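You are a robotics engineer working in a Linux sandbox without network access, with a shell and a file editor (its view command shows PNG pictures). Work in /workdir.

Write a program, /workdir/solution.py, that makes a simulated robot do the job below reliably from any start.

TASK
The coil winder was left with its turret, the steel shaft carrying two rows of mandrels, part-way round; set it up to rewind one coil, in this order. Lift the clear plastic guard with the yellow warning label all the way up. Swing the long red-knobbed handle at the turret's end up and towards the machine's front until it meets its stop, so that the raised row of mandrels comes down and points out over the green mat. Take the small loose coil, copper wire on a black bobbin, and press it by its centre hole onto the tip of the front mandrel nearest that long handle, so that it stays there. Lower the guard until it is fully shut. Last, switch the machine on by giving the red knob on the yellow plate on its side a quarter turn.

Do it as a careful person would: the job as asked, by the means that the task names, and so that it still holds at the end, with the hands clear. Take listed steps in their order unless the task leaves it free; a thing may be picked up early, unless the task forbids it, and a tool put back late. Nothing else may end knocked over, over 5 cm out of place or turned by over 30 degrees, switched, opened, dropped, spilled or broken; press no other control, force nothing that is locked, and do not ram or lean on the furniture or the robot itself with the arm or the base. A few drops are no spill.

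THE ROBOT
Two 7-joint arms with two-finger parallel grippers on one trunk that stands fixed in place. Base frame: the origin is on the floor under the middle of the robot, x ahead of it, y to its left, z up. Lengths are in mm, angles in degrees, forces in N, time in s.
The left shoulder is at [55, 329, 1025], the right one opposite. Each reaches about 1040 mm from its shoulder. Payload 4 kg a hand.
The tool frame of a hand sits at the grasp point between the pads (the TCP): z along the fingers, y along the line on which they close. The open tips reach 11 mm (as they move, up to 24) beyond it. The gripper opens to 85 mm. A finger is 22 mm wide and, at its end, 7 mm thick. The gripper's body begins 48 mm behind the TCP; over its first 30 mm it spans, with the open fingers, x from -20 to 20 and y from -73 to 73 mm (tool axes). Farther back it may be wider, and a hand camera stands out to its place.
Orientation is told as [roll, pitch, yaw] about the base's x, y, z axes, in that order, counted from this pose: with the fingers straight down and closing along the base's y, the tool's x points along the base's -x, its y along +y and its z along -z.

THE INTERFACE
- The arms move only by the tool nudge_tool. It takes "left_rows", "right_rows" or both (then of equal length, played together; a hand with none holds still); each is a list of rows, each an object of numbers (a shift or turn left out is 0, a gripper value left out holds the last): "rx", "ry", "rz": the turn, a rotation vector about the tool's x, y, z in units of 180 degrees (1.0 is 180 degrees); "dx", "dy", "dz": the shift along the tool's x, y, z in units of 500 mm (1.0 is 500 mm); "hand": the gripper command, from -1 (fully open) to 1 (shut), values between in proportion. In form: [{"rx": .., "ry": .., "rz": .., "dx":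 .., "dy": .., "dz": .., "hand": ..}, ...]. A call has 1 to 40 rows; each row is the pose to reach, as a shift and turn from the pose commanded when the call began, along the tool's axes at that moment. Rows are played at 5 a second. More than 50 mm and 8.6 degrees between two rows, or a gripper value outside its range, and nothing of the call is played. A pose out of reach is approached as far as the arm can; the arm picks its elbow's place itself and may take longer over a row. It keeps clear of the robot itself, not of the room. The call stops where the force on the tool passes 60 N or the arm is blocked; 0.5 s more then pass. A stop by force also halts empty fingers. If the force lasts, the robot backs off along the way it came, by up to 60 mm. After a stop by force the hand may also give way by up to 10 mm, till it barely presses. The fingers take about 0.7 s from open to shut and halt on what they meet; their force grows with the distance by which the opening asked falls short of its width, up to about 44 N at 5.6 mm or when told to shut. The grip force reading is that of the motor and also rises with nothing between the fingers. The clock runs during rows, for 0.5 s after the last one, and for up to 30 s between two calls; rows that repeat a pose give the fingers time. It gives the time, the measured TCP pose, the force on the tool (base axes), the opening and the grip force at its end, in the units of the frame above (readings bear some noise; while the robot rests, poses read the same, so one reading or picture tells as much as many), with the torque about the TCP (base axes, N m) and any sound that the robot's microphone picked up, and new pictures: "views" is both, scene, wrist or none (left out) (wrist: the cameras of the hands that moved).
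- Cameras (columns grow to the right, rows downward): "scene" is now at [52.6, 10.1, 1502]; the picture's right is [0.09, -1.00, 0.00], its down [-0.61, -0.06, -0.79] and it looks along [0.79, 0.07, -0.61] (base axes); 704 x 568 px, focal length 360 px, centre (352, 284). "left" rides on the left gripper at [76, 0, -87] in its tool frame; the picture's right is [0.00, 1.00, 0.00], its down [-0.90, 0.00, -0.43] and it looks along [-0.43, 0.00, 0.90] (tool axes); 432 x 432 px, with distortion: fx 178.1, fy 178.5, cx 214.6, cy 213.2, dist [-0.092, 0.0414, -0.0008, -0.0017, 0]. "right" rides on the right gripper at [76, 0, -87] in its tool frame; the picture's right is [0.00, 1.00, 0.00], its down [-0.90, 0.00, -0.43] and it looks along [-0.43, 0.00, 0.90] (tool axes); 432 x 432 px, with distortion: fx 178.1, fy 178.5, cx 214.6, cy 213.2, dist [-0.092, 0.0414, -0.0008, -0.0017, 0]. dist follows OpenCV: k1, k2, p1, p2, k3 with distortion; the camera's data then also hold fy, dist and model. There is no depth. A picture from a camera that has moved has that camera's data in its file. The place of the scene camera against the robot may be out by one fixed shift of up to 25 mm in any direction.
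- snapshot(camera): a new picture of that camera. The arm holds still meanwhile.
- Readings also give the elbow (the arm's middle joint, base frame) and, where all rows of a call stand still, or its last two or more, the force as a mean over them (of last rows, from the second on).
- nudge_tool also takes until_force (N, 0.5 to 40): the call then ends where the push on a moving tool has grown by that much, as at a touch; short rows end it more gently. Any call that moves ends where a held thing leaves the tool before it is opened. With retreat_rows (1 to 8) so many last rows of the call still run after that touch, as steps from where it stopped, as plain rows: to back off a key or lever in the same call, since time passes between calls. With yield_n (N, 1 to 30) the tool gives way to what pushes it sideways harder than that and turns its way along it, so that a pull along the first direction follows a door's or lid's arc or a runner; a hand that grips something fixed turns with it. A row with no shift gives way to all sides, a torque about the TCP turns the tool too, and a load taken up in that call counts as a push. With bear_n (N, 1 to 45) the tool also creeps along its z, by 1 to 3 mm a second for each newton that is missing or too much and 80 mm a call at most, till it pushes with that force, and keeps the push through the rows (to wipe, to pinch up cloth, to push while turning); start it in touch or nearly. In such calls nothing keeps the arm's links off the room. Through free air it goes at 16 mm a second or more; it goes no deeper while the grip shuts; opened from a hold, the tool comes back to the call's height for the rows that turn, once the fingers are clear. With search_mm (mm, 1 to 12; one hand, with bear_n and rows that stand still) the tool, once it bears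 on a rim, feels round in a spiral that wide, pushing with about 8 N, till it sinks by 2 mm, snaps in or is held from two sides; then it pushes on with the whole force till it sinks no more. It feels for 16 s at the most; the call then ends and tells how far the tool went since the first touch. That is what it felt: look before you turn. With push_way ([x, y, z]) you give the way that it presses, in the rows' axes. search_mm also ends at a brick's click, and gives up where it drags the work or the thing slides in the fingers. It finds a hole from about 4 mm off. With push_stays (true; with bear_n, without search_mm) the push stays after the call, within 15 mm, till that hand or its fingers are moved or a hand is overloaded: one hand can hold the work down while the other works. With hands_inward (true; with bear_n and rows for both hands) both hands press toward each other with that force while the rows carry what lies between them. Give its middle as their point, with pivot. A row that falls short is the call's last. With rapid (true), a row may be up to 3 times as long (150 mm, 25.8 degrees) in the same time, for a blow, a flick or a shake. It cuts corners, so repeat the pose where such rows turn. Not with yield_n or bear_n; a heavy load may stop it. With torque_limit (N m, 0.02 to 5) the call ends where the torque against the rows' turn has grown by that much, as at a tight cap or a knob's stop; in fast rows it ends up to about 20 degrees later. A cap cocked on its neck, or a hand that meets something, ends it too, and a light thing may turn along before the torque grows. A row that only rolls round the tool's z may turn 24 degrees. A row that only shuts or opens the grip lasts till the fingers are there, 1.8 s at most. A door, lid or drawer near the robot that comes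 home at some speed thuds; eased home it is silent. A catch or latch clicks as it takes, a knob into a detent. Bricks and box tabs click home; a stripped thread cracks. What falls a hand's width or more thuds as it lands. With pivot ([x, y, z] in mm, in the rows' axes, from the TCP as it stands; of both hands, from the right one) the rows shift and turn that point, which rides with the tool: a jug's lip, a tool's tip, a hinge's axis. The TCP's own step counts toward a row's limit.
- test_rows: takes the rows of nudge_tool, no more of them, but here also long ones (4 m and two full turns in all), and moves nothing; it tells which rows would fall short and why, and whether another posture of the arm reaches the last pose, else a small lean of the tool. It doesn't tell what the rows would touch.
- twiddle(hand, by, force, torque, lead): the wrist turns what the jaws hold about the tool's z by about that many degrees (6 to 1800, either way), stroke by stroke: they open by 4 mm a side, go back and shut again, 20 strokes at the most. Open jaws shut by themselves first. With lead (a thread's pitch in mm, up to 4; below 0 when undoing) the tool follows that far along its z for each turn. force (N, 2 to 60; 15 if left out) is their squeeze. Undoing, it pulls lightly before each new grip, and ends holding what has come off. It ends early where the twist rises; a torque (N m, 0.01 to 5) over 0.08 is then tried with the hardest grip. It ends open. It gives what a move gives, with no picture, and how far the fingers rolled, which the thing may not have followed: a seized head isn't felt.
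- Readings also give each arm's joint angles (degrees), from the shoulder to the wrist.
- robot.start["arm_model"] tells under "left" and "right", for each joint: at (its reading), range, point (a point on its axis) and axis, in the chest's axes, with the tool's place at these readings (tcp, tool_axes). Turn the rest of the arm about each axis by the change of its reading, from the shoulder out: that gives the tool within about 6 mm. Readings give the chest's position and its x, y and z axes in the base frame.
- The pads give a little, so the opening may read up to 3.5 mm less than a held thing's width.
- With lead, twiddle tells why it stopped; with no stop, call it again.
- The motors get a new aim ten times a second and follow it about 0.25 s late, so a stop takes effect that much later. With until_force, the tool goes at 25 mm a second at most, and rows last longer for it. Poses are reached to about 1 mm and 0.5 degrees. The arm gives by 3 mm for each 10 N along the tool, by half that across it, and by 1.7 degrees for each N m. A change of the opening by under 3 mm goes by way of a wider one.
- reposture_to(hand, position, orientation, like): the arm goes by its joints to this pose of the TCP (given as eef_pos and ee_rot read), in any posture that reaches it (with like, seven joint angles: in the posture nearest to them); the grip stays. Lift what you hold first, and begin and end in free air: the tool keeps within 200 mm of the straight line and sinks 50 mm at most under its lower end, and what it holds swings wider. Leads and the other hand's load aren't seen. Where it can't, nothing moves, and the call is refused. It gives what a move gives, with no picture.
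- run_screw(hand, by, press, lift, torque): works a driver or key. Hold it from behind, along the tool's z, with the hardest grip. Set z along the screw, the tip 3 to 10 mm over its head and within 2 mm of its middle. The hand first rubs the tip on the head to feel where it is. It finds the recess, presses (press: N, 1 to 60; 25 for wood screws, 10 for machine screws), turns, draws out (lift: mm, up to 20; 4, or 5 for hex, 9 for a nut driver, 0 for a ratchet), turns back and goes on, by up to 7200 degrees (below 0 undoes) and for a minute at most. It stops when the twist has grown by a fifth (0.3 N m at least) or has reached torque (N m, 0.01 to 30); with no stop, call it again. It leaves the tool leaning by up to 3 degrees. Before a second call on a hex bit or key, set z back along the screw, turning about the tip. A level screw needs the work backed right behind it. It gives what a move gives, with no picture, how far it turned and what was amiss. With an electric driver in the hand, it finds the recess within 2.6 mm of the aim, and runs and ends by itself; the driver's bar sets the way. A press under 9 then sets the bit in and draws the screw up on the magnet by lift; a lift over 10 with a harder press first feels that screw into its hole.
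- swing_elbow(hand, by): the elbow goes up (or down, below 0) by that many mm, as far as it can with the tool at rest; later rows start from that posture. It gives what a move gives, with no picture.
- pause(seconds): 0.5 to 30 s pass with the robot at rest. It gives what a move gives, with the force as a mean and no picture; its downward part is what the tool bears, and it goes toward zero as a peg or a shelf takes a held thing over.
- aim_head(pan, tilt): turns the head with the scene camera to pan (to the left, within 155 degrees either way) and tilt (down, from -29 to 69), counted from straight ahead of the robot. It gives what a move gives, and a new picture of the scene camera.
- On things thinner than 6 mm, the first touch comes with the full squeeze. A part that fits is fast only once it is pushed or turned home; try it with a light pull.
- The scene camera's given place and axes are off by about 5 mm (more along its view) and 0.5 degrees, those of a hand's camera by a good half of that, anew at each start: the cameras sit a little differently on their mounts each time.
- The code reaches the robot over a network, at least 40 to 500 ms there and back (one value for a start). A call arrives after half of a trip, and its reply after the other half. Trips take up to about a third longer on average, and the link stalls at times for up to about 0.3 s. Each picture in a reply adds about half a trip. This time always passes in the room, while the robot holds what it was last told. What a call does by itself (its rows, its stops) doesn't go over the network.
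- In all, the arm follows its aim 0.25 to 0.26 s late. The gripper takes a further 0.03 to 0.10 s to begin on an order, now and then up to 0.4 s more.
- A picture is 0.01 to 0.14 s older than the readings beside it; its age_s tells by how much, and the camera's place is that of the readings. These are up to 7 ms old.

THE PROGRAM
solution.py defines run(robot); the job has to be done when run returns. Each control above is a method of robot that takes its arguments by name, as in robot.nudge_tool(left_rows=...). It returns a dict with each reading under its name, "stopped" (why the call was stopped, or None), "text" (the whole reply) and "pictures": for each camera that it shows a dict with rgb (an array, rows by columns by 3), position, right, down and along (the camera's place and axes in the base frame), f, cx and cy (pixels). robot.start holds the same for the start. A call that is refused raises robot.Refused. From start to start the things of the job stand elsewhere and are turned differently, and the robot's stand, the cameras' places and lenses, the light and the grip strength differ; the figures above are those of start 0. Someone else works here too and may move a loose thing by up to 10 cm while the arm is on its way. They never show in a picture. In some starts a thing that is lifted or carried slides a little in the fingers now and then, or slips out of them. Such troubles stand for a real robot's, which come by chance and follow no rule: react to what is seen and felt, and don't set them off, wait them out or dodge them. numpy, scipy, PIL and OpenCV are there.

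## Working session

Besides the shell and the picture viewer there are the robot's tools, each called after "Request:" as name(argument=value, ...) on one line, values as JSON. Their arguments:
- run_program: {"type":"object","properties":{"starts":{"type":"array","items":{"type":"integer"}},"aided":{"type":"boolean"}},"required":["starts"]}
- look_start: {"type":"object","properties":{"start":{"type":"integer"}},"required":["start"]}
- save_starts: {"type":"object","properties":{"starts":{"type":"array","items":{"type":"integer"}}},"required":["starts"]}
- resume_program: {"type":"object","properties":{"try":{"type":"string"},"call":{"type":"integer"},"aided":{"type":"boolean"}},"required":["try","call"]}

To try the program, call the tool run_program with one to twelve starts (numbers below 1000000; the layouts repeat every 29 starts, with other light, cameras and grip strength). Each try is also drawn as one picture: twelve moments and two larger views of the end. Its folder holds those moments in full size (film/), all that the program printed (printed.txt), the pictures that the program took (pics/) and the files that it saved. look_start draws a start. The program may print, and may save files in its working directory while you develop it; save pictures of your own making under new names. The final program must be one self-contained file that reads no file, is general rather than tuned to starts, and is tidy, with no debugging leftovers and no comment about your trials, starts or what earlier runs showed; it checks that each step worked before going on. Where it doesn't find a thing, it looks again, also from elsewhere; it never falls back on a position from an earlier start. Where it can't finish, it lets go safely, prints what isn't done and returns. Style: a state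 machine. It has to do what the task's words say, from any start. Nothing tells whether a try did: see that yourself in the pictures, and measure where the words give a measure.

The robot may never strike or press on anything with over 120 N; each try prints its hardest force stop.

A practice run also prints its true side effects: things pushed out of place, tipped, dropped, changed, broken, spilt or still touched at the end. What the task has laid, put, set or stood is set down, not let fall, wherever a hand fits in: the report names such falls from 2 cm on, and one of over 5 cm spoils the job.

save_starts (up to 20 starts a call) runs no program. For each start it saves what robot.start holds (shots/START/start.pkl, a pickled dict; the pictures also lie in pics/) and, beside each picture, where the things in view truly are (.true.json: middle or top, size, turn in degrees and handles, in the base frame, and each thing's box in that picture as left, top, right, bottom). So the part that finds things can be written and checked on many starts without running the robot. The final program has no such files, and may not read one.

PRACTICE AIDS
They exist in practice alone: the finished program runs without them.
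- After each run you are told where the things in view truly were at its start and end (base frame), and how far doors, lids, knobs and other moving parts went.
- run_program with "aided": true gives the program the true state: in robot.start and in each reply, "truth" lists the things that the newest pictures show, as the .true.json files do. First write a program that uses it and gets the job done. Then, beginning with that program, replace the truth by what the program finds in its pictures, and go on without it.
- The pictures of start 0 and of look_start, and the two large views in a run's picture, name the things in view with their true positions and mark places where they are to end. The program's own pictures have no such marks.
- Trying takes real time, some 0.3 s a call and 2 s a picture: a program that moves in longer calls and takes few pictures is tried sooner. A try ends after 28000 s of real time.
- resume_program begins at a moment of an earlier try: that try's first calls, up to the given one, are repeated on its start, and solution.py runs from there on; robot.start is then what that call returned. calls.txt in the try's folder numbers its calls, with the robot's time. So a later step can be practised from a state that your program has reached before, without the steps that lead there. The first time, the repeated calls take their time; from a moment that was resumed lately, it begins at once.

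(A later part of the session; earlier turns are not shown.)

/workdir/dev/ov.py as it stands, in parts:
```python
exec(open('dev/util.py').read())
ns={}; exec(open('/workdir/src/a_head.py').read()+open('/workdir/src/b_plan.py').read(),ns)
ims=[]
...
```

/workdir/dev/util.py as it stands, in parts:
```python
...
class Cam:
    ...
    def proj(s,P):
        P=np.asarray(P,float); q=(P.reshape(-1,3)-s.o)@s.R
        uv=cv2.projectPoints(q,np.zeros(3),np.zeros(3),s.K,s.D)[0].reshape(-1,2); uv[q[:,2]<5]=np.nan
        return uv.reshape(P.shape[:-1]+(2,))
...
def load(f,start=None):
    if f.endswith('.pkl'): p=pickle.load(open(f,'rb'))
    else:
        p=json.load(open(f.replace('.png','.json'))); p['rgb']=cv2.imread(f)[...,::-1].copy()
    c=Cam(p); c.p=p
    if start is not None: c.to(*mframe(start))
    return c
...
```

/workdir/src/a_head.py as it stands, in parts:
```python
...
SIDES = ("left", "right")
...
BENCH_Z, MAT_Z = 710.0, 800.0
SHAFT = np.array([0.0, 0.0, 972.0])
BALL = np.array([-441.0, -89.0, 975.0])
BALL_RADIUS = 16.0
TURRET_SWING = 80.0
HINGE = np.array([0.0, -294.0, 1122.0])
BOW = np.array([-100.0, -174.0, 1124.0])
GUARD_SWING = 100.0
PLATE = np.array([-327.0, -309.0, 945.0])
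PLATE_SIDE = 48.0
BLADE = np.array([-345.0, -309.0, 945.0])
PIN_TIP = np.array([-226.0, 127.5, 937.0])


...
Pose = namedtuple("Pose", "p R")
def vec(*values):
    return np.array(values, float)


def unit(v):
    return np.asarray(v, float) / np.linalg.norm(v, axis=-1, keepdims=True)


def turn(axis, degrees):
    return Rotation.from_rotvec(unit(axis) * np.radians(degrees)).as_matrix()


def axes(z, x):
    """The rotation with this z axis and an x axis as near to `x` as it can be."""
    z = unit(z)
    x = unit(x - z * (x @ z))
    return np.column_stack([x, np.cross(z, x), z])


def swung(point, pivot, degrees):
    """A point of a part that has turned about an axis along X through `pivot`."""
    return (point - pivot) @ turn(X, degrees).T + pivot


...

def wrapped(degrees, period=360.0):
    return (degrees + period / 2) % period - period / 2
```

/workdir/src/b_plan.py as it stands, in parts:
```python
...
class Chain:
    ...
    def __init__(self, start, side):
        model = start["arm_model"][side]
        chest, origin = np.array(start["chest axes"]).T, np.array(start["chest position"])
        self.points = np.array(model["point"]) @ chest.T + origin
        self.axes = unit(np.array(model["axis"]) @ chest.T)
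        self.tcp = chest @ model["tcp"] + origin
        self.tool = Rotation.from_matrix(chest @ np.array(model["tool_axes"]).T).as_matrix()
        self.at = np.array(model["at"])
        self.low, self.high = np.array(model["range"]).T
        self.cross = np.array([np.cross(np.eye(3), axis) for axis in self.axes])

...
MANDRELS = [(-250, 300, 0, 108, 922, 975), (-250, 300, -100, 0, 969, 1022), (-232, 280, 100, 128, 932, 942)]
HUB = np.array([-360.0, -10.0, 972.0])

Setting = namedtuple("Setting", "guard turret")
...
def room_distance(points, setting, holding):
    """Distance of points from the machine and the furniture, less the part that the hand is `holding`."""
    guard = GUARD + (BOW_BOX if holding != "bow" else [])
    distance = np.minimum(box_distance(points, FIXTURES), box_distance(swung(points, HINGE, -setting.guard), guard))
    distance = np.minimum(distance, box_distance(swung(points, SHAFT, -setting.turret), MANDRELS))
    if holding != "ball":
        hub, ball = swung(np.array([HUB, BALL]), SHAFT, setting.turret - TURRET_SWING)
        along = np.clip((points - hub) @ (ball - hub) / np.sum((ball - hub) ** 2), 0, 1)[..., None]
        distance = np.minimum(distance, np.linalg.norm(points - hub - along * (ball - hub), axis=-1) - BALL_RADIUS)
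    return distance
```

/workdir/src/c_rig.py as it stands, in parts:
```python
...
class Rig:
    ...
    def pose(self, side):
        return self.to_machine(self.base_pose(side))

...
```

View /workdir/v/m.png

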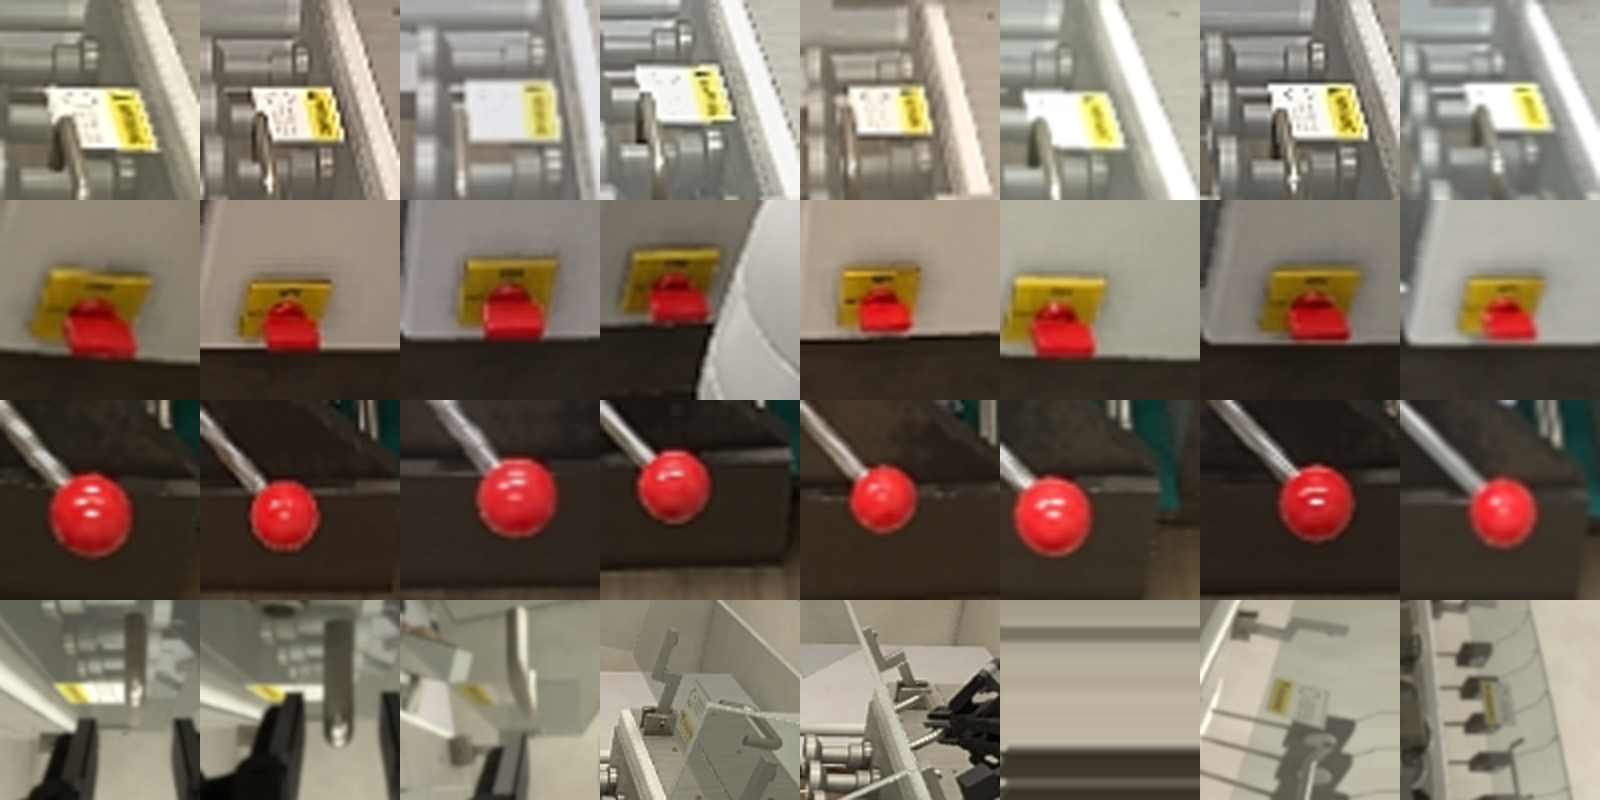

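```bash
cd /workdir; python3 - <<'E'
import re
s=open('src/a_head.py').read()
s=s.replace('''BALL = np.array([-441.0, -89.0, 975.0])
BALL_RADIUS = 16.0
TURRET_SWING = 80.0
''','''BALL = np.array([-441.0, -12.5, 1060.2])
BALL_RADIUS = 17.5
''').replace('''PLATE = np.array([-327.0, -309.0, 945.0])
PLATE_SIDE = 48.0
BLADE = np.array([-345.0, -309.0, 945.0])
''','''SWITCH = np.array([-338.0, -309.0, 945.0])
''').replace('''PIN_TIP = np.array([-226.0, 127.5, 937.0])
''','''PIN_TIP = np.array([-226.0, 127.0, 937.0])
MAT = (-300.0, 300.0, 60.0, 214.0, MAT_Z, MAT_Z)
PLATE = (-327.0, -323.0, -333.0, -285.0, 921.0, 969.0)
BLADE = (-354.0, -333.0, -324.0, -294.0, 941.0, 949.0)
LABEL = (-15.0, 65.0, -232.0, -212.0, 1089.0, 1089.0)
''').replace('''def wrapped(''','''def corners(box):
    """The corners of a box that is given as (x0, x1, y0, y1, z0, z1)."""
    return np.array(list(itertools.product(box[:2], box[2:4], box[4:])), float)


def wrapped(''')
open('src/a_head.py','w').write(s)
s=open('src/b_plan.py').read()
s=s.replace("hub, ball = swung(np.array([HUB, BALL]), SHAFT, setting.turret - TURRET_SWING)","hub, ball = swung(np.array([HUB, BALL]), SHAFT, setting.turret)").replace("HUB = np.array([-360.0, -10.0, 972.0])","HUB = np.array([-360.0, -2.0, 982.0])")
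open('src/b_plan.py','w').write(s)
E
cat > src/d_see.py <<'E'


# ---------------------------------------------------------------- seeing the machine

TINTS = {
    "red": (lambda r, g, b: r - np.maximum(g, b), 0.5),
    "yellow": (lambda r, g, b: np.minimum(r, 1.5 * g - 0.5 * r) - b, 0.27),
    "green": (lambda r, g, b: np.minimum(g - r, 3 * g - 2 * b - r), 0.35),
}
"""For each colour, its strength in a pixel, and the share of the pixel's brightness that this must reach."""


class View:
    """A picture, the machine's setting in it, and the camera's pose in the machine's frame."""

    def __init__(self, camera, picture, setting):
        self.camera, self.setting = camera, setting
        self.rgb = np.asarray(picture["rgb"], np.float32)
        R = Rotation.from_matrix(np.column_stack([picture[axis] for axis in ("right", "down", "along")])).as_matrix()
        self.given = self.pose = Pose(np.array(picture["position"], float), R)
        self.focal = vec(picture["f"], picture.get("fy", picture["f"]))
        self.centre = vec(picture["cx"], picture["cy"])
        self.distortion = np.array(picture.get("dist", np.zeros(5)), float)

    def project(self, points):
        local = (points - self.pose.p) @ self.pose.R
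        depth = np.maximum(local[..., 2], 1e-3 * np.linalg.norm(local, axis=-1))
        x, y = local[..., 0] / depth, local[..., 1] / depth
        k1, k2, p1, p2, k3 = self.distortion
        rr = x * x + y * y
        radial = 1 + rr * (k1 + rr * (k2 + rr * k3)) + 2 * (p1 * y + p2 * x)
        return np.stack([x * radial + p2 * rr, y * radial + p1 * rr], -1) * self.focal + self.centre

    def rays(self, pixels):
        flat = ((np.asarray(pixels, float) - self.centre) / self.focal).reshape(-1, 1, 2)
        plain = cv2.undistortPointsIter(flat, np.eye(3), self.distortion, None, None, (cv2.TERM_CRITERIA_COUNT, 20, 0))
        return unit(np.insert(plain.reshape(np.shape(pixels)), 2, 1, axis=-1)) @ self.pose.R.T

    def on_level(self, pixels, z):
        rays = self.rays(pixels)
        return self.pose.p + rays * (z - self.pose.p[2]) / rays[..., 2:]

    def shows(self, pixels):
        return np.all((pixels > 1) & (pixels < vec(*self.rgb.shape[1::-1]) - 2), -1)

    def strength(self, colour):
        return TINTS[colour][0](*np.moveaxis(self.rgb, -1, 0))

    def tint(self, colour):
        """How much of the colour each pixel has; from 1 on it counts as being of that colour."""
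        return self.strength(colour) / np.maximum(self.rgb.max(-1), 35) / TINTS[colour][1]

    def outline(self, solid):
        """Points along the outline of a convex solid, and the outward direction at each in the picture."""
        toward = axes(solid.mean(0) - self.pose.p, vec(0.3, 0.5, 0.8))
        local = (solid - self.pose.p) @ toward
        ring = solid[cv2.convexHull(np.float32(1000 * local[:, :2] / local[:, 2:]), returnPoints=False)[:, 0]]
        ring = np.vstack([ring, ring[:1]])
        run = np.concatenate([[0], np.cumsum(np.linalg.norm(np.diff(ring, axis=0), axis=-1))])
        at = np.linspace(0, run[-1], int(np.clip(run[-1] / 8, 32, 200)), endpoint=False) + 1
        points, ahead = (np.column_stack([np.interp(s, run, c) for c in ring.T]) for s in (at, at + 0.5))
        along = self.project(ahead) - self.project(points)
        return points, unit(along[:, ::-1] * [1, -1] + 1e-9)

    def edges(self, colour, points, outward, reach):
        """Which of the outline's points have the colour's edge within `reach` pixels, and where it is."""
        steps = np.arange(-reach - 2, reach + 2.1, 0.5)
        lines = self.project(points)[:, None] + steps[:, None] * outward[:, None]
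        inside, level = sample(self.tint(colour), lines) > 1, sample(self.strength(colour), lines)
        middle = np.arange(4, len(steps) - 4)
        drop = level[:, middle - 1] - level[:, middle + 1]
        drop *= inside[:, middle - 3] & ~inside[:, middle + 4] & self.shows(lines[:, middle])
        k = middle[np.argmax(drop / (1 + (steps[middle] / reach) ** 2), 1)]
        near = np.take_along_axis(level, k[:, None] + np.arange(-4, 5), 1)
        share = np.clip((near - near[:, -1:]) / np.maximum(near[:, :2].max(1, keepdims=True) - near[:, -1:], 1), 0, 1)
        offset = steps[k] + 0.5 * (share.sum(1) - 4.5)
        return drop.max(1) > 4, self.project(points) + offset[:, None] * outward


def sample(image, pixels):
    """The image's values at these (column, row) places."""
    flat = np.float32(np.clip(pixels, -9, 9999)).reshape(-1, pixels.shape[-2], 2)
    values = cv2.remap(np.float32(image), flat, None, cv2.INTER_LINEAR, borderMode=cv2.BORDER_REPLICATE)
    return values.reshape(pixels.shape[:-1] + image.shape[2:])


def blobs(mask, least):
    """The middles and sizes, in pixels, of a mask's larger patches, the largest first."""
    _, _, stats, middles = cv2.connectedComponentsWithStats(mask.astype(np.uint8))
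    order = 1 + np.argsort(-stats[1:, cv2.CC_STAT_AREA])
    order = order[stats[order, cv2.CC_STAT_AREA] >= least]
    return middles[order], stats[order, cv2.CC_STAT_AREA]


GLOBE = unit(np.random.default_rng(0).normal(size=(2000, 3)))


def landmarks(setting):
    """The coloured parts of the machine, each as its colour and a convex solid."""
    return {"ball": ("red", swung(BALL, SHAFT, setting.turret) + BALL_RADIUS * GLOBE),
            "plate": ("yellow", corners(PLATE)),
            "label": ("yellow", swung(corners(LABEL), HINGE, setting.guard)),
            "mat": ("green", corners(MAT))}


class Survey:
    """Where the machine stands and how the cameras sit, fitted to the landmarks' outlines in all pictures.

    The unknowns are the machine's x, y and turn, the angle at which the turret was left, and a shift and
    a turn for each camera. A view whose turret setting is None shows the turret as it was left.
    """

    CAMERAS = ("scene",) + SIDES
    SPREAD = np.concatenate([[1e4] * 4, [14] * 3, [0.5] * 3] + [[2.5] * 3, [0.3] * 3] * 2)

    def __init__(self):
        self.views, self.values, self.doubt = [], np.zeros(22), self.SPREAD
        self.seen = {}

    @property
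    def frame(self):
        return Pose(vec(*self.values[:2], 0), turn(Z, self.values[2]))

    @property
    def turret(self):
        return self.values[3]

    def place(self, *views):
        """Gives the views their poses in the machine's frame."""
        frame, errors = self.frame, self.values[4:].reshape(3, 2, 3)
        turns = Rotation.from_rotvec(errors[:, 1], degrees=True).as_matrix()
        for view in views:
            k = self.CAMERAS.index(view.camera)
            shift = view.given.R @ errors[k, 0] if k else errors[k, 0]
            view.pose = Pose((view.given.p + shift - frame.p) @ frame.R, frame.R.T @ view.given.R @ turns[k])

    def search(self, view):
        """Looks for the machine in one picture: each red patch may be the handle's ball."""
        view.pose = view.given
        gaps = {colour: ndimage.distance_transform_edt(view.tint(colour) < 1) for colour in ("yellow", "green")}
        marks = np.array([corners(PLATE).mean(0), corners(LABEL).mean(0)] + [vec(x, 195, MAT_Z) for x in (-285, 250)]
                         + [vec(-285, 100, MAT_Z)])
        bearings = np.arange(0.0, 360.0, 2.0)
        turns = np.array([turn(Z, bearing) for bearing in bearings])
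        best = (np.inf, None)
        for middle, area in itertools.islice(zip(*blobs(view.tint("red") > 1, 25)), 6):
            for turret in range(10, 171, 10):
                ball = swung(BALL, SHAFT, turret)
                spot = view.on_level(middle, ball[2])
                depth = (spot - view.pose.p) @ view.pose.R[:, 2]
                if depth < 200:
                    continue
                origins = spot - turns @ ball
                pixels = view.project(origins[:, None] + marks @ turns.transpose(0, 2, 1))
                gap = np.hstack([sample(gaps["yellow"], pixels[:, :2]), sample(gaps["green"], pixels[:, 2:])])
                cost = np.where(view.shows(pixels), np.minimum(gap, 20), 20).sum(1)
                cost += 40 * abs(np.log(np.sqrt(area / np.pi) * depth / (view.focal[0] * BALL_RADIUS)))
                k = np.argmin(cost)
                if cost[k] < best[0]:
                    best = (cost[k], [*origins[k, :2], wrapped(bearings[k]), turret])
        if best[0] < 50:
            self.values = np.concatenate([best[1], np.zeros(18)])
        return best[0] < 50

    def matches(self, reach):
        """The outline points found within `reach` mm of where they are expected, for each view and landmark."""
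        found = []
        for view in self.views:
            setting = view.setting if view.setting.turret is not None else view.setting._replace(turret=self.turret)
            for name, (colour, solid) in landmarks(setting).items():
                if not view.shows(view.project(solid)).any():
                    continue
                points, outward = view.outline(solid)
                pixels = reach * view.focal[0] / np.linalg.norm(points - view.pose.p, axis=-1).min()
                good, places = view.edges(colour, points, outward, np.clip(pixels, 1.5, 16))
                if name == "mat":
                    good &= (points[:, 1] > 110) & (points[:, 0] < 250)
                if good.sum() >= 6:
                    found.append((view, name, points[good], outward[good], places[good]))
        return found

    def fit(self, reaches):
        """Improves the unknowns, looking for the outlines within each of the `reaches` (mm) in turn."""
        for reach in reaches:
            self.place(*self.views)
            found, before = self.matches(reach), self.values.copy()

            def misses(values):
                self.values = values
                self.place(*self.views)
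                each = []
                for view, name, points, outward, places in found:
                    if name == "ball" and view.setting.turret is None:
                        points = points + swung(BALL, SHAFT, values[3]) - swung(BALL, SHAFT, before[3])
                    each.append(np.sum((view.project(points) - places) * outward, -1))
                return each

            def residuals(values):
                slack = max(0.5, reach / 8)
                softened = [miss / (1 + (miss / slack) ** 2) ** 0.4 / slack * np.sqrt(8 / max(len(miss), 24))
                            for miss in misses(values)]
                return np.concatenate(softened + [np.concatenate([(values - before)[:4], values[4:]]) / self.SPREAD])

            result = least_squares(residuals, before, x_scale=np.minimum(self.SPREAD, 5), max_nfev=15)
            self.doubt = np.sqrt(np.diag(np.linalg.inv(result.jac.T @ result.jac)))
            self.seen = {(view, name): np.sum(np.abs(miss) < 1) for (view, name, *_), miss in zip(found, misses(result.x))}
E
cat > dev/mod.py <<'E'
import glob,pickle,json,time,os
for _f in sorted(glob.glob('/workdir/src/*.py')):
    if os.environ.get('SKIP','#') in _f: continue
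    exec(compile(open(_f).read(),_f,'exec'))
np.set_printoptions(precision=1,suppress=True,linewidth=200)
def tr(n):
    t={x['name']:x for x in json.load(open(f'/workdir/shots/{n%29}/pics/000_scene.true.json'))['things']}
    g=t['turret handle']; a=unit(g['axis']); F=Pose(np.array(g['pivot'])*[1,1,0],np.column_stack([a,np.cross(Z,a),Z]))
    c=t['loosely wound reject coil']; yaw=np.degrees(np.arctan2(a[1],a[0]))
    return F,yaw,(np.array(c['centre'])-F.p)@F.R,c['yaw']-yaw
def st(n): return pickle.load(open(f'/workdir/shots/{n}/start.pkl','rb'))
def overlay(view,setting,s=3,found=None):
    im=cv2.resize(view.rgb[...,::-1].astype(np.uint8),None,fx=s,fy=s,interpolation=cv2.INTER_CUBIC)
    P=lambda u:tuple(np.round((np.clip(u,-999,1999)+.5)*s-.5).astype(int).tolist())
    for name,(c,solid) in landmarks(setting).items():
        p,o=view.outline(solid)
        for u in view.project(p): cv2.circle(im,P(u),1,(255,0,255),-1)
    for v,name,p,o,pl in found or []:
        if v is view:
            for u in pl: cv2.circle(im,P(u),1,(255,255,0),-1)
    return im
E
cat > dev/t_loc.py <<'E'
exec(open('/workdir/dev/mod.py').read())
import sys
E=[]
for n in (map(int,sys.argv[1:]) if sys.argv[1:] else range(40)):
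    s=st(n); F,yaw,_,_=tr(n); t=time.time()
    S=Survey(); S.views=[View(c,s['pictures'][c],Setting(0,None)) for c in S.CAMERAS]
    ok=S.search(S.views[0]); c0=S.values[:4]-[*F.p[:2],yaw,80]
    V=S.views; S.views=V[:1]; S.fit((30,15,6)); c1=S.values[:4]-[*F.p[:2],yaw,80]
    S.views=V; S.fit((35,25,15,8,4,3))
    err=lambda p:(S.frame.R@p+S.frame.p-F.R@p-F.p)[:2]
    E.append(err(BOW))
    print(n,ok,c0,c1,'|',S.values[:4]-[*F.p[:2],yaw,80],'bow',err(BOW),'doubt',S.doubt[:4],' '.join(f'{v.camera[0]}{k[0]}{c}' for (v,k),c in S.seen.items()),round(time.time()-t,1))
print(np.mean(E,0),np.std(E,0))
E
python3 dev/t_loc.py
```

```text
0 True [ 3.8  1.5  0.  10. ] [ 4.6 -2.4 -0.4  3.3] | [ 0.9  0.4 -0.3  1.1] bow [-0.  1.] doubt [2.6 3.  0.3 0.8] sb32 sp23 sl23 sm30 lm41 rb32 rp23 rm18 1.9
1 True [-9.8 -8.7  0.  10. ] [-15.2 -10.5  -0.3   0.8] | [-3.8  1.7  0.2 -1.8] bow [-3.2  1.3] doubt [2.1 2.9 0.2 0.6] sb32 sp16 sl21 sm42 lb11 lm41 rb32 rp23 rm21 2.0
2 True [-5.5  6.7  0.  10. ] [-11.5   0.4  -0.2   1.2] | [ 0.7  0.5  0.2 -0.4] bow [1.2 0.2] doubt [2.1 2.8 0.2 0.6] sb32 sp24 sl22 sm38 lb20 lm41 rb32 rp23 rm10 2.1
3 True [13.7  3.6  0.  20. ] [-1.2 -0.7 -0.5  3.1] | [-0.1  2.   0.1  0.1] bow [0.1 1.9] doubt [2.2 2.8 0.3 0.6] sb32 sp10 sl25 sm43 lb25 lm40 rb31 rp23 rm8 1.9
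4 True [36.6 -9.6  0.  20. ] [ 8.9 -2.9  0.1  2.5] | [ 0.9 -0.1  0.1 -0.1] bow [ 1.3 -0.3] doubt [2.5 3.  0.2 0.7] sb32 sp17 sl26 sm41 lm42 rb32 rp24 rm17 1.8
5 True [ 3.3  0.1  0.  10. ] [ 3.  -5.3 -0.6  4.1] | [ 1.1 -3.5 -0.1 -0.5] bow [ 0.8 -3.3] doubt [2.3 3.8 0.2 0.8] sb32 sp14 sl31 sm29 lb32 lm45 rb12 rm11 2.0
6 True [ 19.3 -13.6   0.   10. ] [ 16.  -16.1  -0.4   4.3] | [ 0.2 -2.2  0.2  0.1] bow [ 0.8 -2.5] doubt [2.1 2.8 0.2 0.6] sb32 sp18 sl23 sm37 lb24 lm42 rb32 rp17 rm13 2.0
7 True [ 8.4  5.9  0.  10. ] [ 3.7  3.6 -0.1  3.3] | [-1.1  3.8  0.2  0.6] bow [-0.5  3.5] doubt [2.1 2.8 0.2 0.6] sb32 sp23 sl24 sm30 lb24 lm40 rb32 rp21 rm10 1.8
8 True [ -8.6 -16.2   0.    0. ] [ -0.5 -22.   -0.1  -0.1] | [ 0.7  1.5  0.4 -0.2] bow [1.8 0.9] doubt [2.5 3.  0.2 0.7] sb32 sp24 sl19 sm30 lm40 rb32 rp24 rm18 1.7
9 True [ 6.   1.2  0.  20. ] [-18.5   1.5  -0.2   2.4] | [-2.5  2.   0.3  0.1] bow [-1.5  1.5] doubt [2.1 2.9 0.2 0.6] sb31 sp24 sl5 sm43 lb13 lm40 rb32 rp24 rm23 2.1
10 True [ 8.8 -7.6  1.  10. ] [  0.6 -14.6  -0.1   3. ] | [ 3.3  4.   0.4 -2.3] bow [3.7 2.6] doubt [3.4 4.3 0.3 1.1] sb32 sp8 sl19 sm43 lm41 rb32 rp14 1.9
11 True [20.  17.3  0.  10. ] [16.7 13.6 -0.2  1.7] | [ 0.7 -0.3  0.2 -0.5] bow [ 1.2 -0.6] doubt [2.2 3.  0.3 0.8] sb32 sp13 sl28 sm40 lb32 lm40 rb32 rp21 1.9
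12 True [-14.1  -3.7   0.   10. ] [-11.6  -8.5  -0.6   3.1] | [-1.5  4.   0.3  0.2] bow [-0.8  3.6] doubt [2.1 2.8 0.2 0.6] sb32 sp18 sl26 sm27 lb23 lm43 rb32 rp21 rm12 2.0
13 True [ 33.5 -11.3   1.   20. ] [14.2 -4.6  0.1  5. ] | [0.8 1.6 0.2 3.3] bow [0.9 1. ] doubt [3.  3.9 0.3 1.1] sb32 sp24 sl24 sm34 lm28 rb32 rp26 1.9
14 True [ 8.4 14.9  0.  10. ] [ 0.2 10.8 -0.3 -0. ] | [ 1.9  3.2  0.3 -0.4] bow [2.8 2.7] doubt [2.1 2.8 0.2 0.6] sb32 sp9 sl22 sm43 lb23 lm45 rb32 rp23 rm12 2.1
15 True [ 12.4 -14.5   0.   10. ] [ 10.3 -15.3   0.1   2.9] | [ 0.9 -2.1 -0.1 -0.1] bow [ 0.6 -1.9] doubt [2.1 3.  0.2 0.5] sb32 sp24 sl22 sm30 lb32 lp7 lm41 rb20 rp16 rm9 2.2
16 True [ 8.3 10.6  0.  10. ] [ 5.4  7.6 -0.4  2.4] | [ 1.1 -0.2 -0.1 -0.3] bow [ 0.9 -0.2] doubt [2.2 3.  0.2 0.6] sb32 sp22 sl25 sm28 lb32 lp7 lm42 rb22 rp14 rm7 2.0
17 True [14.8 10.   0.  10. ] [13.   6.7 -0.2  2.3] | [ 0.2  0.9  0.1 -0.4] bow [0.6 0.7] doubt [2.2 3.  0.2 0.6] sb32 sp23 sl26 sm34 lb32 lm41 rb18 rp16 rm8 2.0
18 True [ -0.2 -19.7   0.   10. ] [ -0.4 -27.   -0.5   1.8] | [-1.1 -2.3 -0.1 -0.3] bow [-1.4 -2.2] doubt [2.3 3.8 0.3 0.8] sb31 sp22 sl20 sm29 lb32 lm41 rb9 rm8 2.0
19 True [13.3  3.6  0.  10. ] [10.9  4.3  0.2  2.3] | [-0.   4.1  0.6 -0.3] bow [1.6 3.2] doubt [2.1 2.8 0.2 0.6] sb32 sp18 sl23 sm28 lb22 lm43 rb32 rp23 rm9 2.0
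20 True [14.9 -0.4  0.  20. ] [-2.8 -5.3 -0.9  2.9] | [-2.7  1.7  0.2 -0.9] bow [-2.   1.4] doubt [2.2 3.  0.2 0.6] sb32 sp24 sl6 sm46 lb32 lm42 rb19 rp17 rm9 2.0
21 True [11.   5.5  0.  20. ] [-3.9  6.6  0.1  1.1] | [-0.7  4.4  0.3 -0.7] bow [0.3 3.8] doubt [2.2 3.8 0.2 0.8] sb32 sp16 sl31 sm40 lb32 lm43 rb11 rm11 1.9
22 True [ 2.5 20.6  0.  10. ] [-8.4 22.1  0.2 -0.7] | [-5.   1.2  0.2 -0. ] bow [-4.5  1. ] doubt [2.5 2.9 0.2 0.7] sb32 sp22 sl21 sm28 lm40 rb32 rp24 rm17 1.8
23 True [ 26.8 -22.2   0.   20. ] [  4.7 -25.2  -0.7   2.7] | [-2.4  2.4  0.3 -0.9] bow [-1.6  2. ] doubt [2.1 2.9 0.2 0.6] sb32 sp11 sl23 sm42 lb32 lm41 rb32 rp23 rm7 2.0
24 True [ -3.2 -12.2   0.   10. ] [ -4.  -14.6  -0.2   1.9] | [-0.6 -1.5  0.1 -1.3] bow [-0.3 -1.6] doubt [2.2 3.1 0.2 0.7] sb32 sp18 sl23 sm36 lb32 lm42 rb8 rp8 rm10 2.0
25 True [10.7 17.4  0.  20. ] [-6.9  9.9 -0.   2.6] | [-1.6 -0.9  0.4 -1. ] bow [-0.4 -1.6] doubt [2.2 3.7 0.2 0.8] sb32 sp9 sl23 sm48 lb32 lm43 rb11 rm12 2.1
26 True [15.6 10.2  0.  10. ] [13.8  5.  -0.2  3.6] | [-1.4 -2.8  0.1 -1.8] bow [-1. -3.] doubt [2.2 3.1 0.2 0.7] sb31 sp9 sl23 sm46 lb32 lm41 rb10 rp6 rm10 2.0
27 True [  2.  -18.2   0.   10. ] [ -4.2 -25.8  -0.8   2.1] | [-3.8 -2.8 -0.1 -0.1] bow [-4.2 -2.6] doubt [2.1 2.9 0.2 0.6] sb32 sp19 sl22 sm29 lb15 lm41 rb32 rp22 rm21 2.0
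28 True [10.4 11.9  0.  10. ] [ 5.7  6.  -0.2  1.8] | [ 2.2 -0.6  0.1 -0. ] bow [ 2.5 -0.8] doubt [2.2 2.9 0.3 0.6] sb32 sp24 sl24 sm34 lb32 lm41 rb32 rp23 rm6 1.9
29 True [-30.7  -2.5   0.    0. ] [-12.3  -9.1  -0.1   3.2] | [-1.5  2.1  0.1 -0.2] bow [-1.2  1.9] doubt [2.5 3.  0.3 0.7] sb32 sp24 sl20 sm32 lm40 rb32 rp23 rm17 1.7
30 True [ 4.  -1.9  0.  10. ] [-0.8 -4.6  0.   3. ] | [-4.   3.6  0.2 -0.7] bow [-3.3  3.2] doubt [2.1 2.9 0.2 0.6] sb32 sp10 sl23 sm43 lb13 lm43 rb32 rp24 rm21 1.9
31 True [10.5 -9.2  0.  10. ] [  3.5 -14.4  -0.3   1.9] | [ 0.6 -0.8  0.  -0.1] bow [ 0.8 -0.8] doubt [2.1 2.8 0.2 0.6] sb31 sp24 sl23 sm30 lb22 lm43 rb32 rp23 rm12 1.9
32 True [-2.7 -7.   0.  10. ] [-10.8  -6.9   0.2  -1.5] | [-1.7 -0.1  0.2 -0.8] bow [-1.  -0.5] doubt [2.1 2.8 0.2 0.6] sb32 sp24 sl24 sm39 lb19 lm44 rb32 rp23 rm10 2.0
33 True [23. -0.  0. 10.] [20.8 -3.  -0.3  3.7] | [ 2.3 -0.4  0.1  0.3] bow [ 2.6 -0.6] doubt [2.5 3.  0.2 0.7] sb32 sp23 sl22 sm29 lm42 rb32 rp23 rm17 1.9
34 True [17.9  8.7  0.  20. ] [-3.2  2.7 -0.9  4. ] | [-1.7  3.8 -0.2  0.5] bow [-2.2  4.1] doubt [2.3 3.8 0.3 0.8] sb32 sp20 sl31 sm28 lb32 lm40 rb10 rp1 rm11 2.2
35 True [ 4.9 12.9  0.  10. ] [-0.5  9.  -0.4  0.1] | [-1.5 -1.5 -0.1 -0.3] bow [-1.7 -1.4] doubt [2.1 2.8 0.2 0.6] sb32 sp15 sl27 sm41 lb21 lm43 rb32 rp22 rm10 2.3
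36 True [21.2 14.   0.  10. ] [21.6 10.4 -0.3  0.5] | [-0.4 -0.4  0.  -0.3] bow [-0.4 -0.4] doubt [2.1 2.8 0.2 0.6] sb32 sp9 sl23 sm42 lb24 lm43 rb32 rp23 rm11 2.0
37 True [ -6.8 -18.3   0.   10. ] [ -1.8 -22.7  -0.3   2.8] | [ 1.5 -5.4 -0.2  0.5] bow [ 0.8 -5. ] doubt [2.5 3.  0.2 0.7] sb32 sp23 sl24 sm34 lm41 rb32 rp24 rm18 1.9
38 True [17.8 -9.3  0.  20. ] [-10.1  -3.2  -0.1   0. ] | [-2.7  7.1  0.4 -1.3] bow [-1.5  6.4] doubt [2.1 2.9 0.2 0.6] sb32 sp17 sl27 sm40 lb15 lm40 rb32 rp23 rm21 2.0
39 True [ 11.5 -24.2  -1.   10. ] [ 10.9 -19.8  -0.4   3.1] | [ 0.9 -2.7 -0.1  2.7] bow [ 0.7 -2.3] doubt [3.6 4.4 0.3 1.2] sb32 sp24 sl25 sm31 lm40 rb32 rp11 1.9
[-0.2  0.4] [1.8 2.4]
```

```bash
cd /workdir; cat > dev/calib.py <<'E'
exec(open('/workdir/dev/mod.py').read())
import sys
np.set_printoptions(precision=2)
sets=[]
for n in range(40):
    s=st(n); V=[View(c,s['pictures'][c],Setting(0,80)) for c in Survey.CAMERAS]
    if n==0:
        for f,cam,se in (('007_start0/p_gpre','right',(0,80)),('007_start0/p_gat','right',(0,80)),('007_start0/p_gback','right',(100,80)),('007_start0/p_bpre','left',(100,80)),('007_start0/p_bback','left',(100,0)),('007_start0/p_m0','left',(100,0)),('007_start0/p_m2','left',(100,0)),('008_start0/p_ipre','left',(100,0)),('008_start0/p_cpre','left',(100,0)),('007_start0/p_open','scene',(100,80)),('008_start0/p_s','scene',(100,0))):
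            V.append(View(cam,pickle.load(open(f'runs/{f}.pkl','rb')),Setting(*se)))
    sets.append((n,V))
for f in sys.argv[1:]:
    n=int(f.split('start')[1].split('/')[0]); D=pickle.load(open(f,'rb'))
    sets.append((n,[View(c,p,Setting(se[0],80 if se[1] is None else se[1])) for c,p,se in D]))
prep=[]
for n,V in sets:
    F,yaw,_,_=tr(n); S=Survey(); S.views=V; S.values[:4]=[*F.p[:2],yaw,80]; S.SPREAD=S.SPREAD.copy(); S.SPREAD[:4]=1e-3
    S.fit((35,25,15,8,4)); prep.append((n,S))
names=['bx','by','bz','br']+[f'{a}{b}' for a in 'PLM' for b in ('x0','x1','y0','y1','z0','z1')]+['f_hand','f_scene']
for it in range(3):
    H=np.zeros((24,24)); g=np.zeros(24); rms={}
    for n,S in prep:
        S.fit((3,)); found=S.matches(3); v0=S.values.copy()
        def res(v,d):
            S.values=v; S.place(*S.views); out=[]
            for view,name,p,o,pl in found:
                if name=='ball':
                    c=swung(BALL,SHAFT,view.setting.turret); p=p+turn(X,view.setting.turret)@d[:3]+unit(p-c)*d[3]
                else:
                    k,box={'plate':(4,PLATE),'label':(10,LABEL),'mat':(16,MAT)}[name]; lo,hi=np.array(box[::2]),np.array(box[1::2])
                    a=view.setting.guard if name=='label' else 0
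                    q=swung(p,HINGE,-a); u=(q-lo)/np.maximum(hi-lo,1e-3)*(hi>lo)
                    p=swung(q+(1-u)*d[k:k+6:2]+u*d[k+1:k+6:2],HINGE,a)
                px=(view.project(p)-view.centre)*(1+.01*d[22+(view.camera=='scene')])+view.centre
                out.append(np.sum((px-pl)*o,-1))
            return out
        r0=res(v0,np.zeros(24)); w=np.concatenate([np.sqrt(8/max(len(m),24))/.5/(1+(m/.6)**2)**.5 for m in r0]); r=np.concatenate(r0)
        for (view,name,*_),m in zip(found,r0): rms.setdefault((view.camera[0]=='s',name),[]).extend(m)
        Jc=np.array([(np.concatenate(res(v0+.01*e,np.zeros(24)))-r)/.01 for e in np.eye(22)[4:]]).T*w[:,None]
        Jd=np.array([(np.concatenate(res(v0,.01*e))-r)/.01 for e in np.eye(24)]).T*w[:,None]
        S.values=v0; A=Jc.T@Jc+np.diag(Survey.SPREAD[4:]**-2.); b=Jc.T@(w*r)+v0[4:]/Survey.SPREAD[4:]**2; B=Jd.T@Jc
        H+=Jd.T@Jd-B@np.linalg.solve(A,B.T); g+=Jd.T@(w*r)-B@np.linalg.solve(A,b)
    pri=np.full(24,1/4.**2); pri[[5,14,15,17,18,20,21]]=1e4; pri[14]=.25
    H+=np.diag(pri); d=-np.linalg.solve(H,g); sd=np.sqrt(np.diag(np.linalg.inv(H)))
    print({k:round(float(np.median(np.abs(v))),2) for k,v in rms.items()})
    print(' '.join(f'{a}={x:.1f}±{e:.1f}' for a,x,e in zip(names,d,sd) if e>.02))
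    BALL=BALL+d[:3]; BALL_RADIUS+=d[3]; PLATE=tuple(PLATE+d[4:10]); d[15]=d[14]; LABEL=tuple(LABEL+d[10:16]); MAT=tuple(MAT+np.round(d[16:22],1))
print(BALL,BALL_RADIUS,np.array(PLATE),np.array(LABEL),np.array(MAT))
E=np.array([S.values[4:] for n,S in prep]); print('cam err sd',E.std(0))
n,S=prep[0]; found=S.matches(3); print(S.values[4:])
ims=[cv2.resize(overlay(v,v.setting,2,found),(640,640)) for v in S.views[1:11] if v.camera!='scene'][2:8]
cv2.imwrite('v/m.png',np.vstack([np.hstack(ims[:3]),np.hstack(ims[3:6])]))
E
python3 dev/calib.py
```

```text
{(True, 'ball'): 0.14, (True, 'plate'): 0.28, (True, 'label'): 0.26, (True, 'mat'): 0.1, (False, 'mat'): 0.09, (False, 'ball'): 0.19, (False, 'plate'): 0.13, (False, 'label'): 0.26}
bx=-0.3±0.2 by=0.9±0.2 bz=0.6±0.2 br=-0.3±0.0 Px0=-0.1±0.4 Py0=0.1±0.3 Py1=-0.5±0.3 Pz0=2.0±0.5 Pz1=1.2±0.4 Lx0=-0.4±1.2 Lx1=-2.4±1.3 Ly0=-3.8±0.4 Ly1=-3.7±0.4 Lz0=1.3±0.5 Mx0=-0.7±0.3 My1=0.5±0.3 f_hand=-0.2±0.1 f_scene=-0.2±0.2
{(True, 'ball'): 0.07, (True, 'plate'): 0.19, (True, 'label'): 0.14, (True, 'mat'): 0.08, (False, 'mat'): 0.08, (False, 'ball'): 0.12, (False, 'plate'): 0.12, (False, 'label'): 0.23}
bx=-0.2±0.2 by=0.2±0.2 bz=0.1±0.2 br=-0.2±0.0 Px0=-0.1±0.4 Py0=0.1±0.3 Py1=-0.2±0.3 Pz0=0.4±0.5 Pz1=0.1±0.3 Lx0=-2.5±1.1 Lx1=-0.5±1.0 Ly0=-1.2±0.3 Ly1=-1.0±0.3 Lz0=-0.1±0.5 Mx0=-0.7±0.3 My1=0.3±0.3 f_hand=-0.2±0.1 f_scene=-0.3±0.2
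{(True, 'ball'): 0.06, (True, 'plate'): 0.14, (True, 'label'): 0.11, (True, 'mat'): 0.06, (False, 'mat'): 0.07, (False, 'ball'): 0.09, (False, 'plate'): 0.1, (False, 'label'): 0.2}
bx=-0.1±0.2 by=-0.0±0.2 bz=-0.1±0.3 br=-0.1±0.0 Px0=-0.1±0.4 Py0=0.1±0.3 Py1=-0.0±0.3 Pz0=-0.0±0.5 Pz1=-0.1±0.3 Lx0=-1.8±1.0 Lx1=-0.9±1.0 Ly0=-0.3±0.3 Ly1=-0.3±0.3 Lz0=-0.1±0.5 Mx0=-0.5±0.3 My1=-0.0±0.3 f_hand=-0.2±0.1 f_scene=-0.4±0.2
[-441.6   -11.44 1060.8 ] 16.949049544472526 [-327.27 -323.   -332.71 -285.69  923.36  970.11] [ -19.69   61.13 -237.35 -216.97 1090.14 1090.14] [-301.9  300.    60.   214.8  800.   800. ]
cam err sd [ 9.17 10.58  4.56  0.19  0.3   0.25  1.15  1.06  2.04  0.12  0.16  0.12  1.18  1.39  1.96  0.15  0.16  0.13]
[-0.57 -5.9  10.25  0.12 -0.16  0.24 -1.76 -0.51  2.44  0.23  0.03  0.26 -1.18  3.02 -2.4  -0.29  0.01 -0.28]
```

View /workdir/v/m.png

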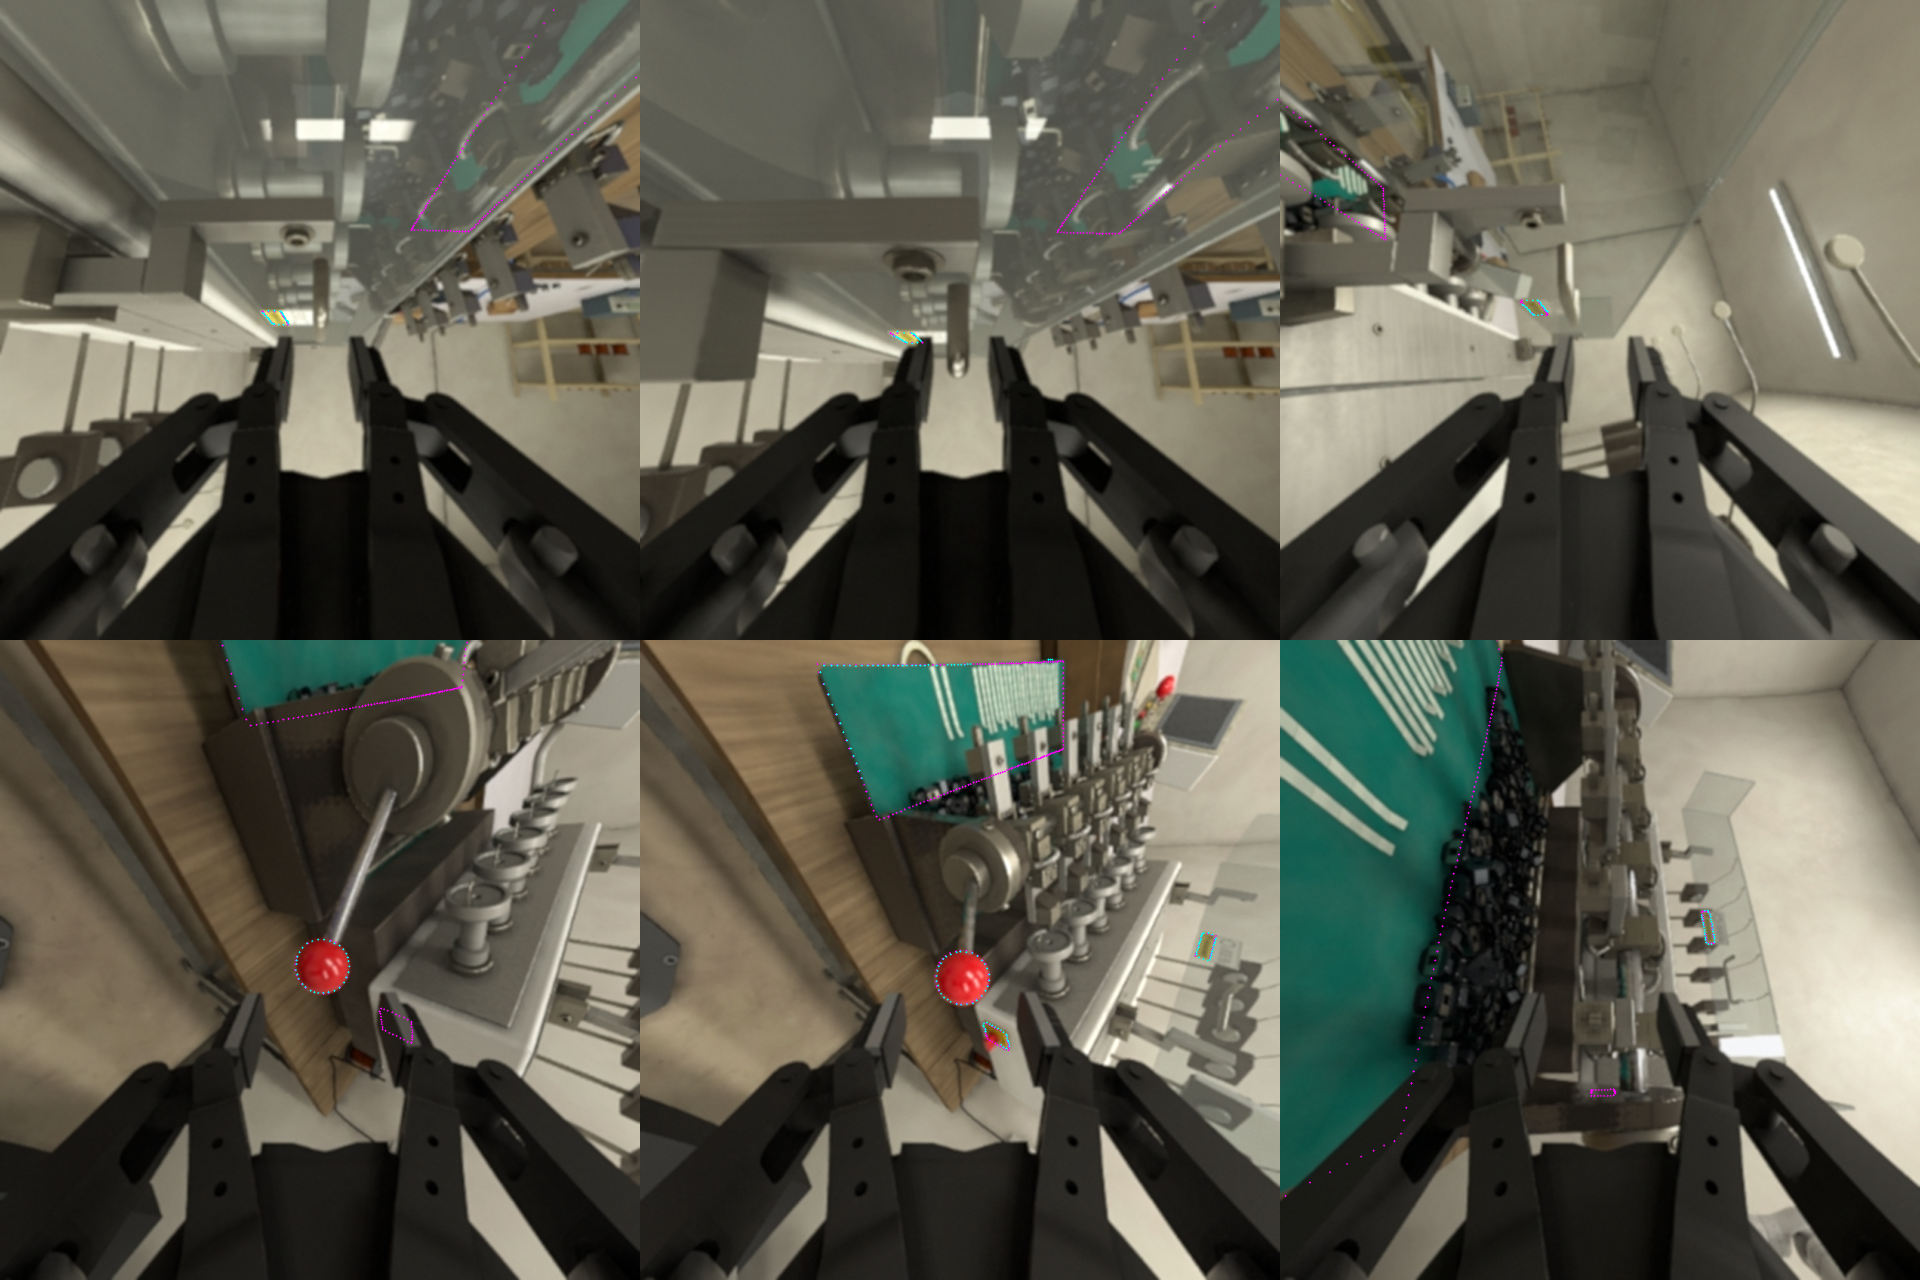

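```bash
cd /workdir; python3 - <<'E'
s=open('src/a_head.py').read()
s=s.replace("[-441.0, -12.5, 1060.2]","[-441.5, -11.5, 1060.8]").replace("BALL_RADIUS = 17.5","BALL_RADIUS = 17.0").replace("(-300.0, 300.0, 60.0, 214.0,","(-301.5, 300.0, 60.0, 214.8,").replace("(-327.0, -323.0, -333.0, -285.0, 921.0, 969.0)","(-327.3, -323.0, -332.7, -285.7, 923.0, 970.0)").replace("(-15.0, 65.0, -232.0, -212.0, 1089.0, 1089.0)","(-20.0, 61.0, -237.3, -217.0, 1090.0, 1090.0)")
open('src/a_head.py','w').write(s)
E
cat > /tmp/a.py <<'E'
exec(open('dev/util.py').read())
def crop(f,P=None,w=26,s=8):
    c=load(f,0)
    if P is None:
        t=[x for x in c.p['truth'] if 'reject' in x['name']]; P=np.array(t[0]['centre'])-[900,34,0]
    u=c.proj(np.array(P,float)); print(f,c.o-P,u)
    im=cv2.resize(cv2.getRectSubPix(c.rgb[...,::-1].copy(),(2*w,2*w),tuple(map(float,u))),None,fx=s,fy=s,interpolation=cv2.INTER_CUBIC)
    return (255*(im/255.)**.75).astype(np.uint8)
c0=(-276,404,719)
L=[crop(f,c0) for f in sorted(glob.glob('runs/00[456]_start0/p_coil*.pkl'))]
L+=[crop('runs/008_start0/'+f) for f in ('p_cpre.pkl','p_cat.pkl','p_cup.pkl','p_irel.pkl','p_iback.pkl')]+[crop('runs/009_start0/'+f) for f in ('p_irel.pkl','p_end.pkl')]
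cv2.imwrite('v/m.png',np.vstack([np.hstack(L[i:i+4]) for i in (0,4,8)]))
E
python3 /tmp/a.py
```

```text
runs/004_start0/p_coil200.pkl [-73.    0.1 285.8] [214.5  177.71]
runs/004_start0/p_coil25.pkl [-41.2   0.3 108.8] [214.24 197.97]
runs/004_start0/p_coil45.pkl [-122.7   -1.    38. ] [214.95 221.19]
runs/004_start0/p_coil5.pkl [-78.5  -0.1  92.6] [214.85 259.46]
runs/004_start0/p_coil60.pkl [-75.   -1.  149.7] [215.69 216.27]
runs/008_start0/p_cpre.pkl [-15.8  -8.5 190.8] [214.16 258.78]
runs/008_start0/p_cat.pkl [-13.8  -8.4 131.3] [213.13 253.5 ]
runs/008_start0/p_cup.pkl [-12.8  -7.8 130.7] [213.52 253.64]
runs/008_start0/p_irel.pkl [-70.3  68.1 127.2] [-50.25 135.44]
runs/008_start0/p_iback.pkl [-70.9 128.8 126. ] [ 62.56 196.28]
runs/009_start0/p_irel.pkl [-19.3 128.9  -1.5] [214.97 253.94]
runs/009_start0/p_end.pkl [-621.4 -140.9  565. ] [316.87 309.7 ]
```

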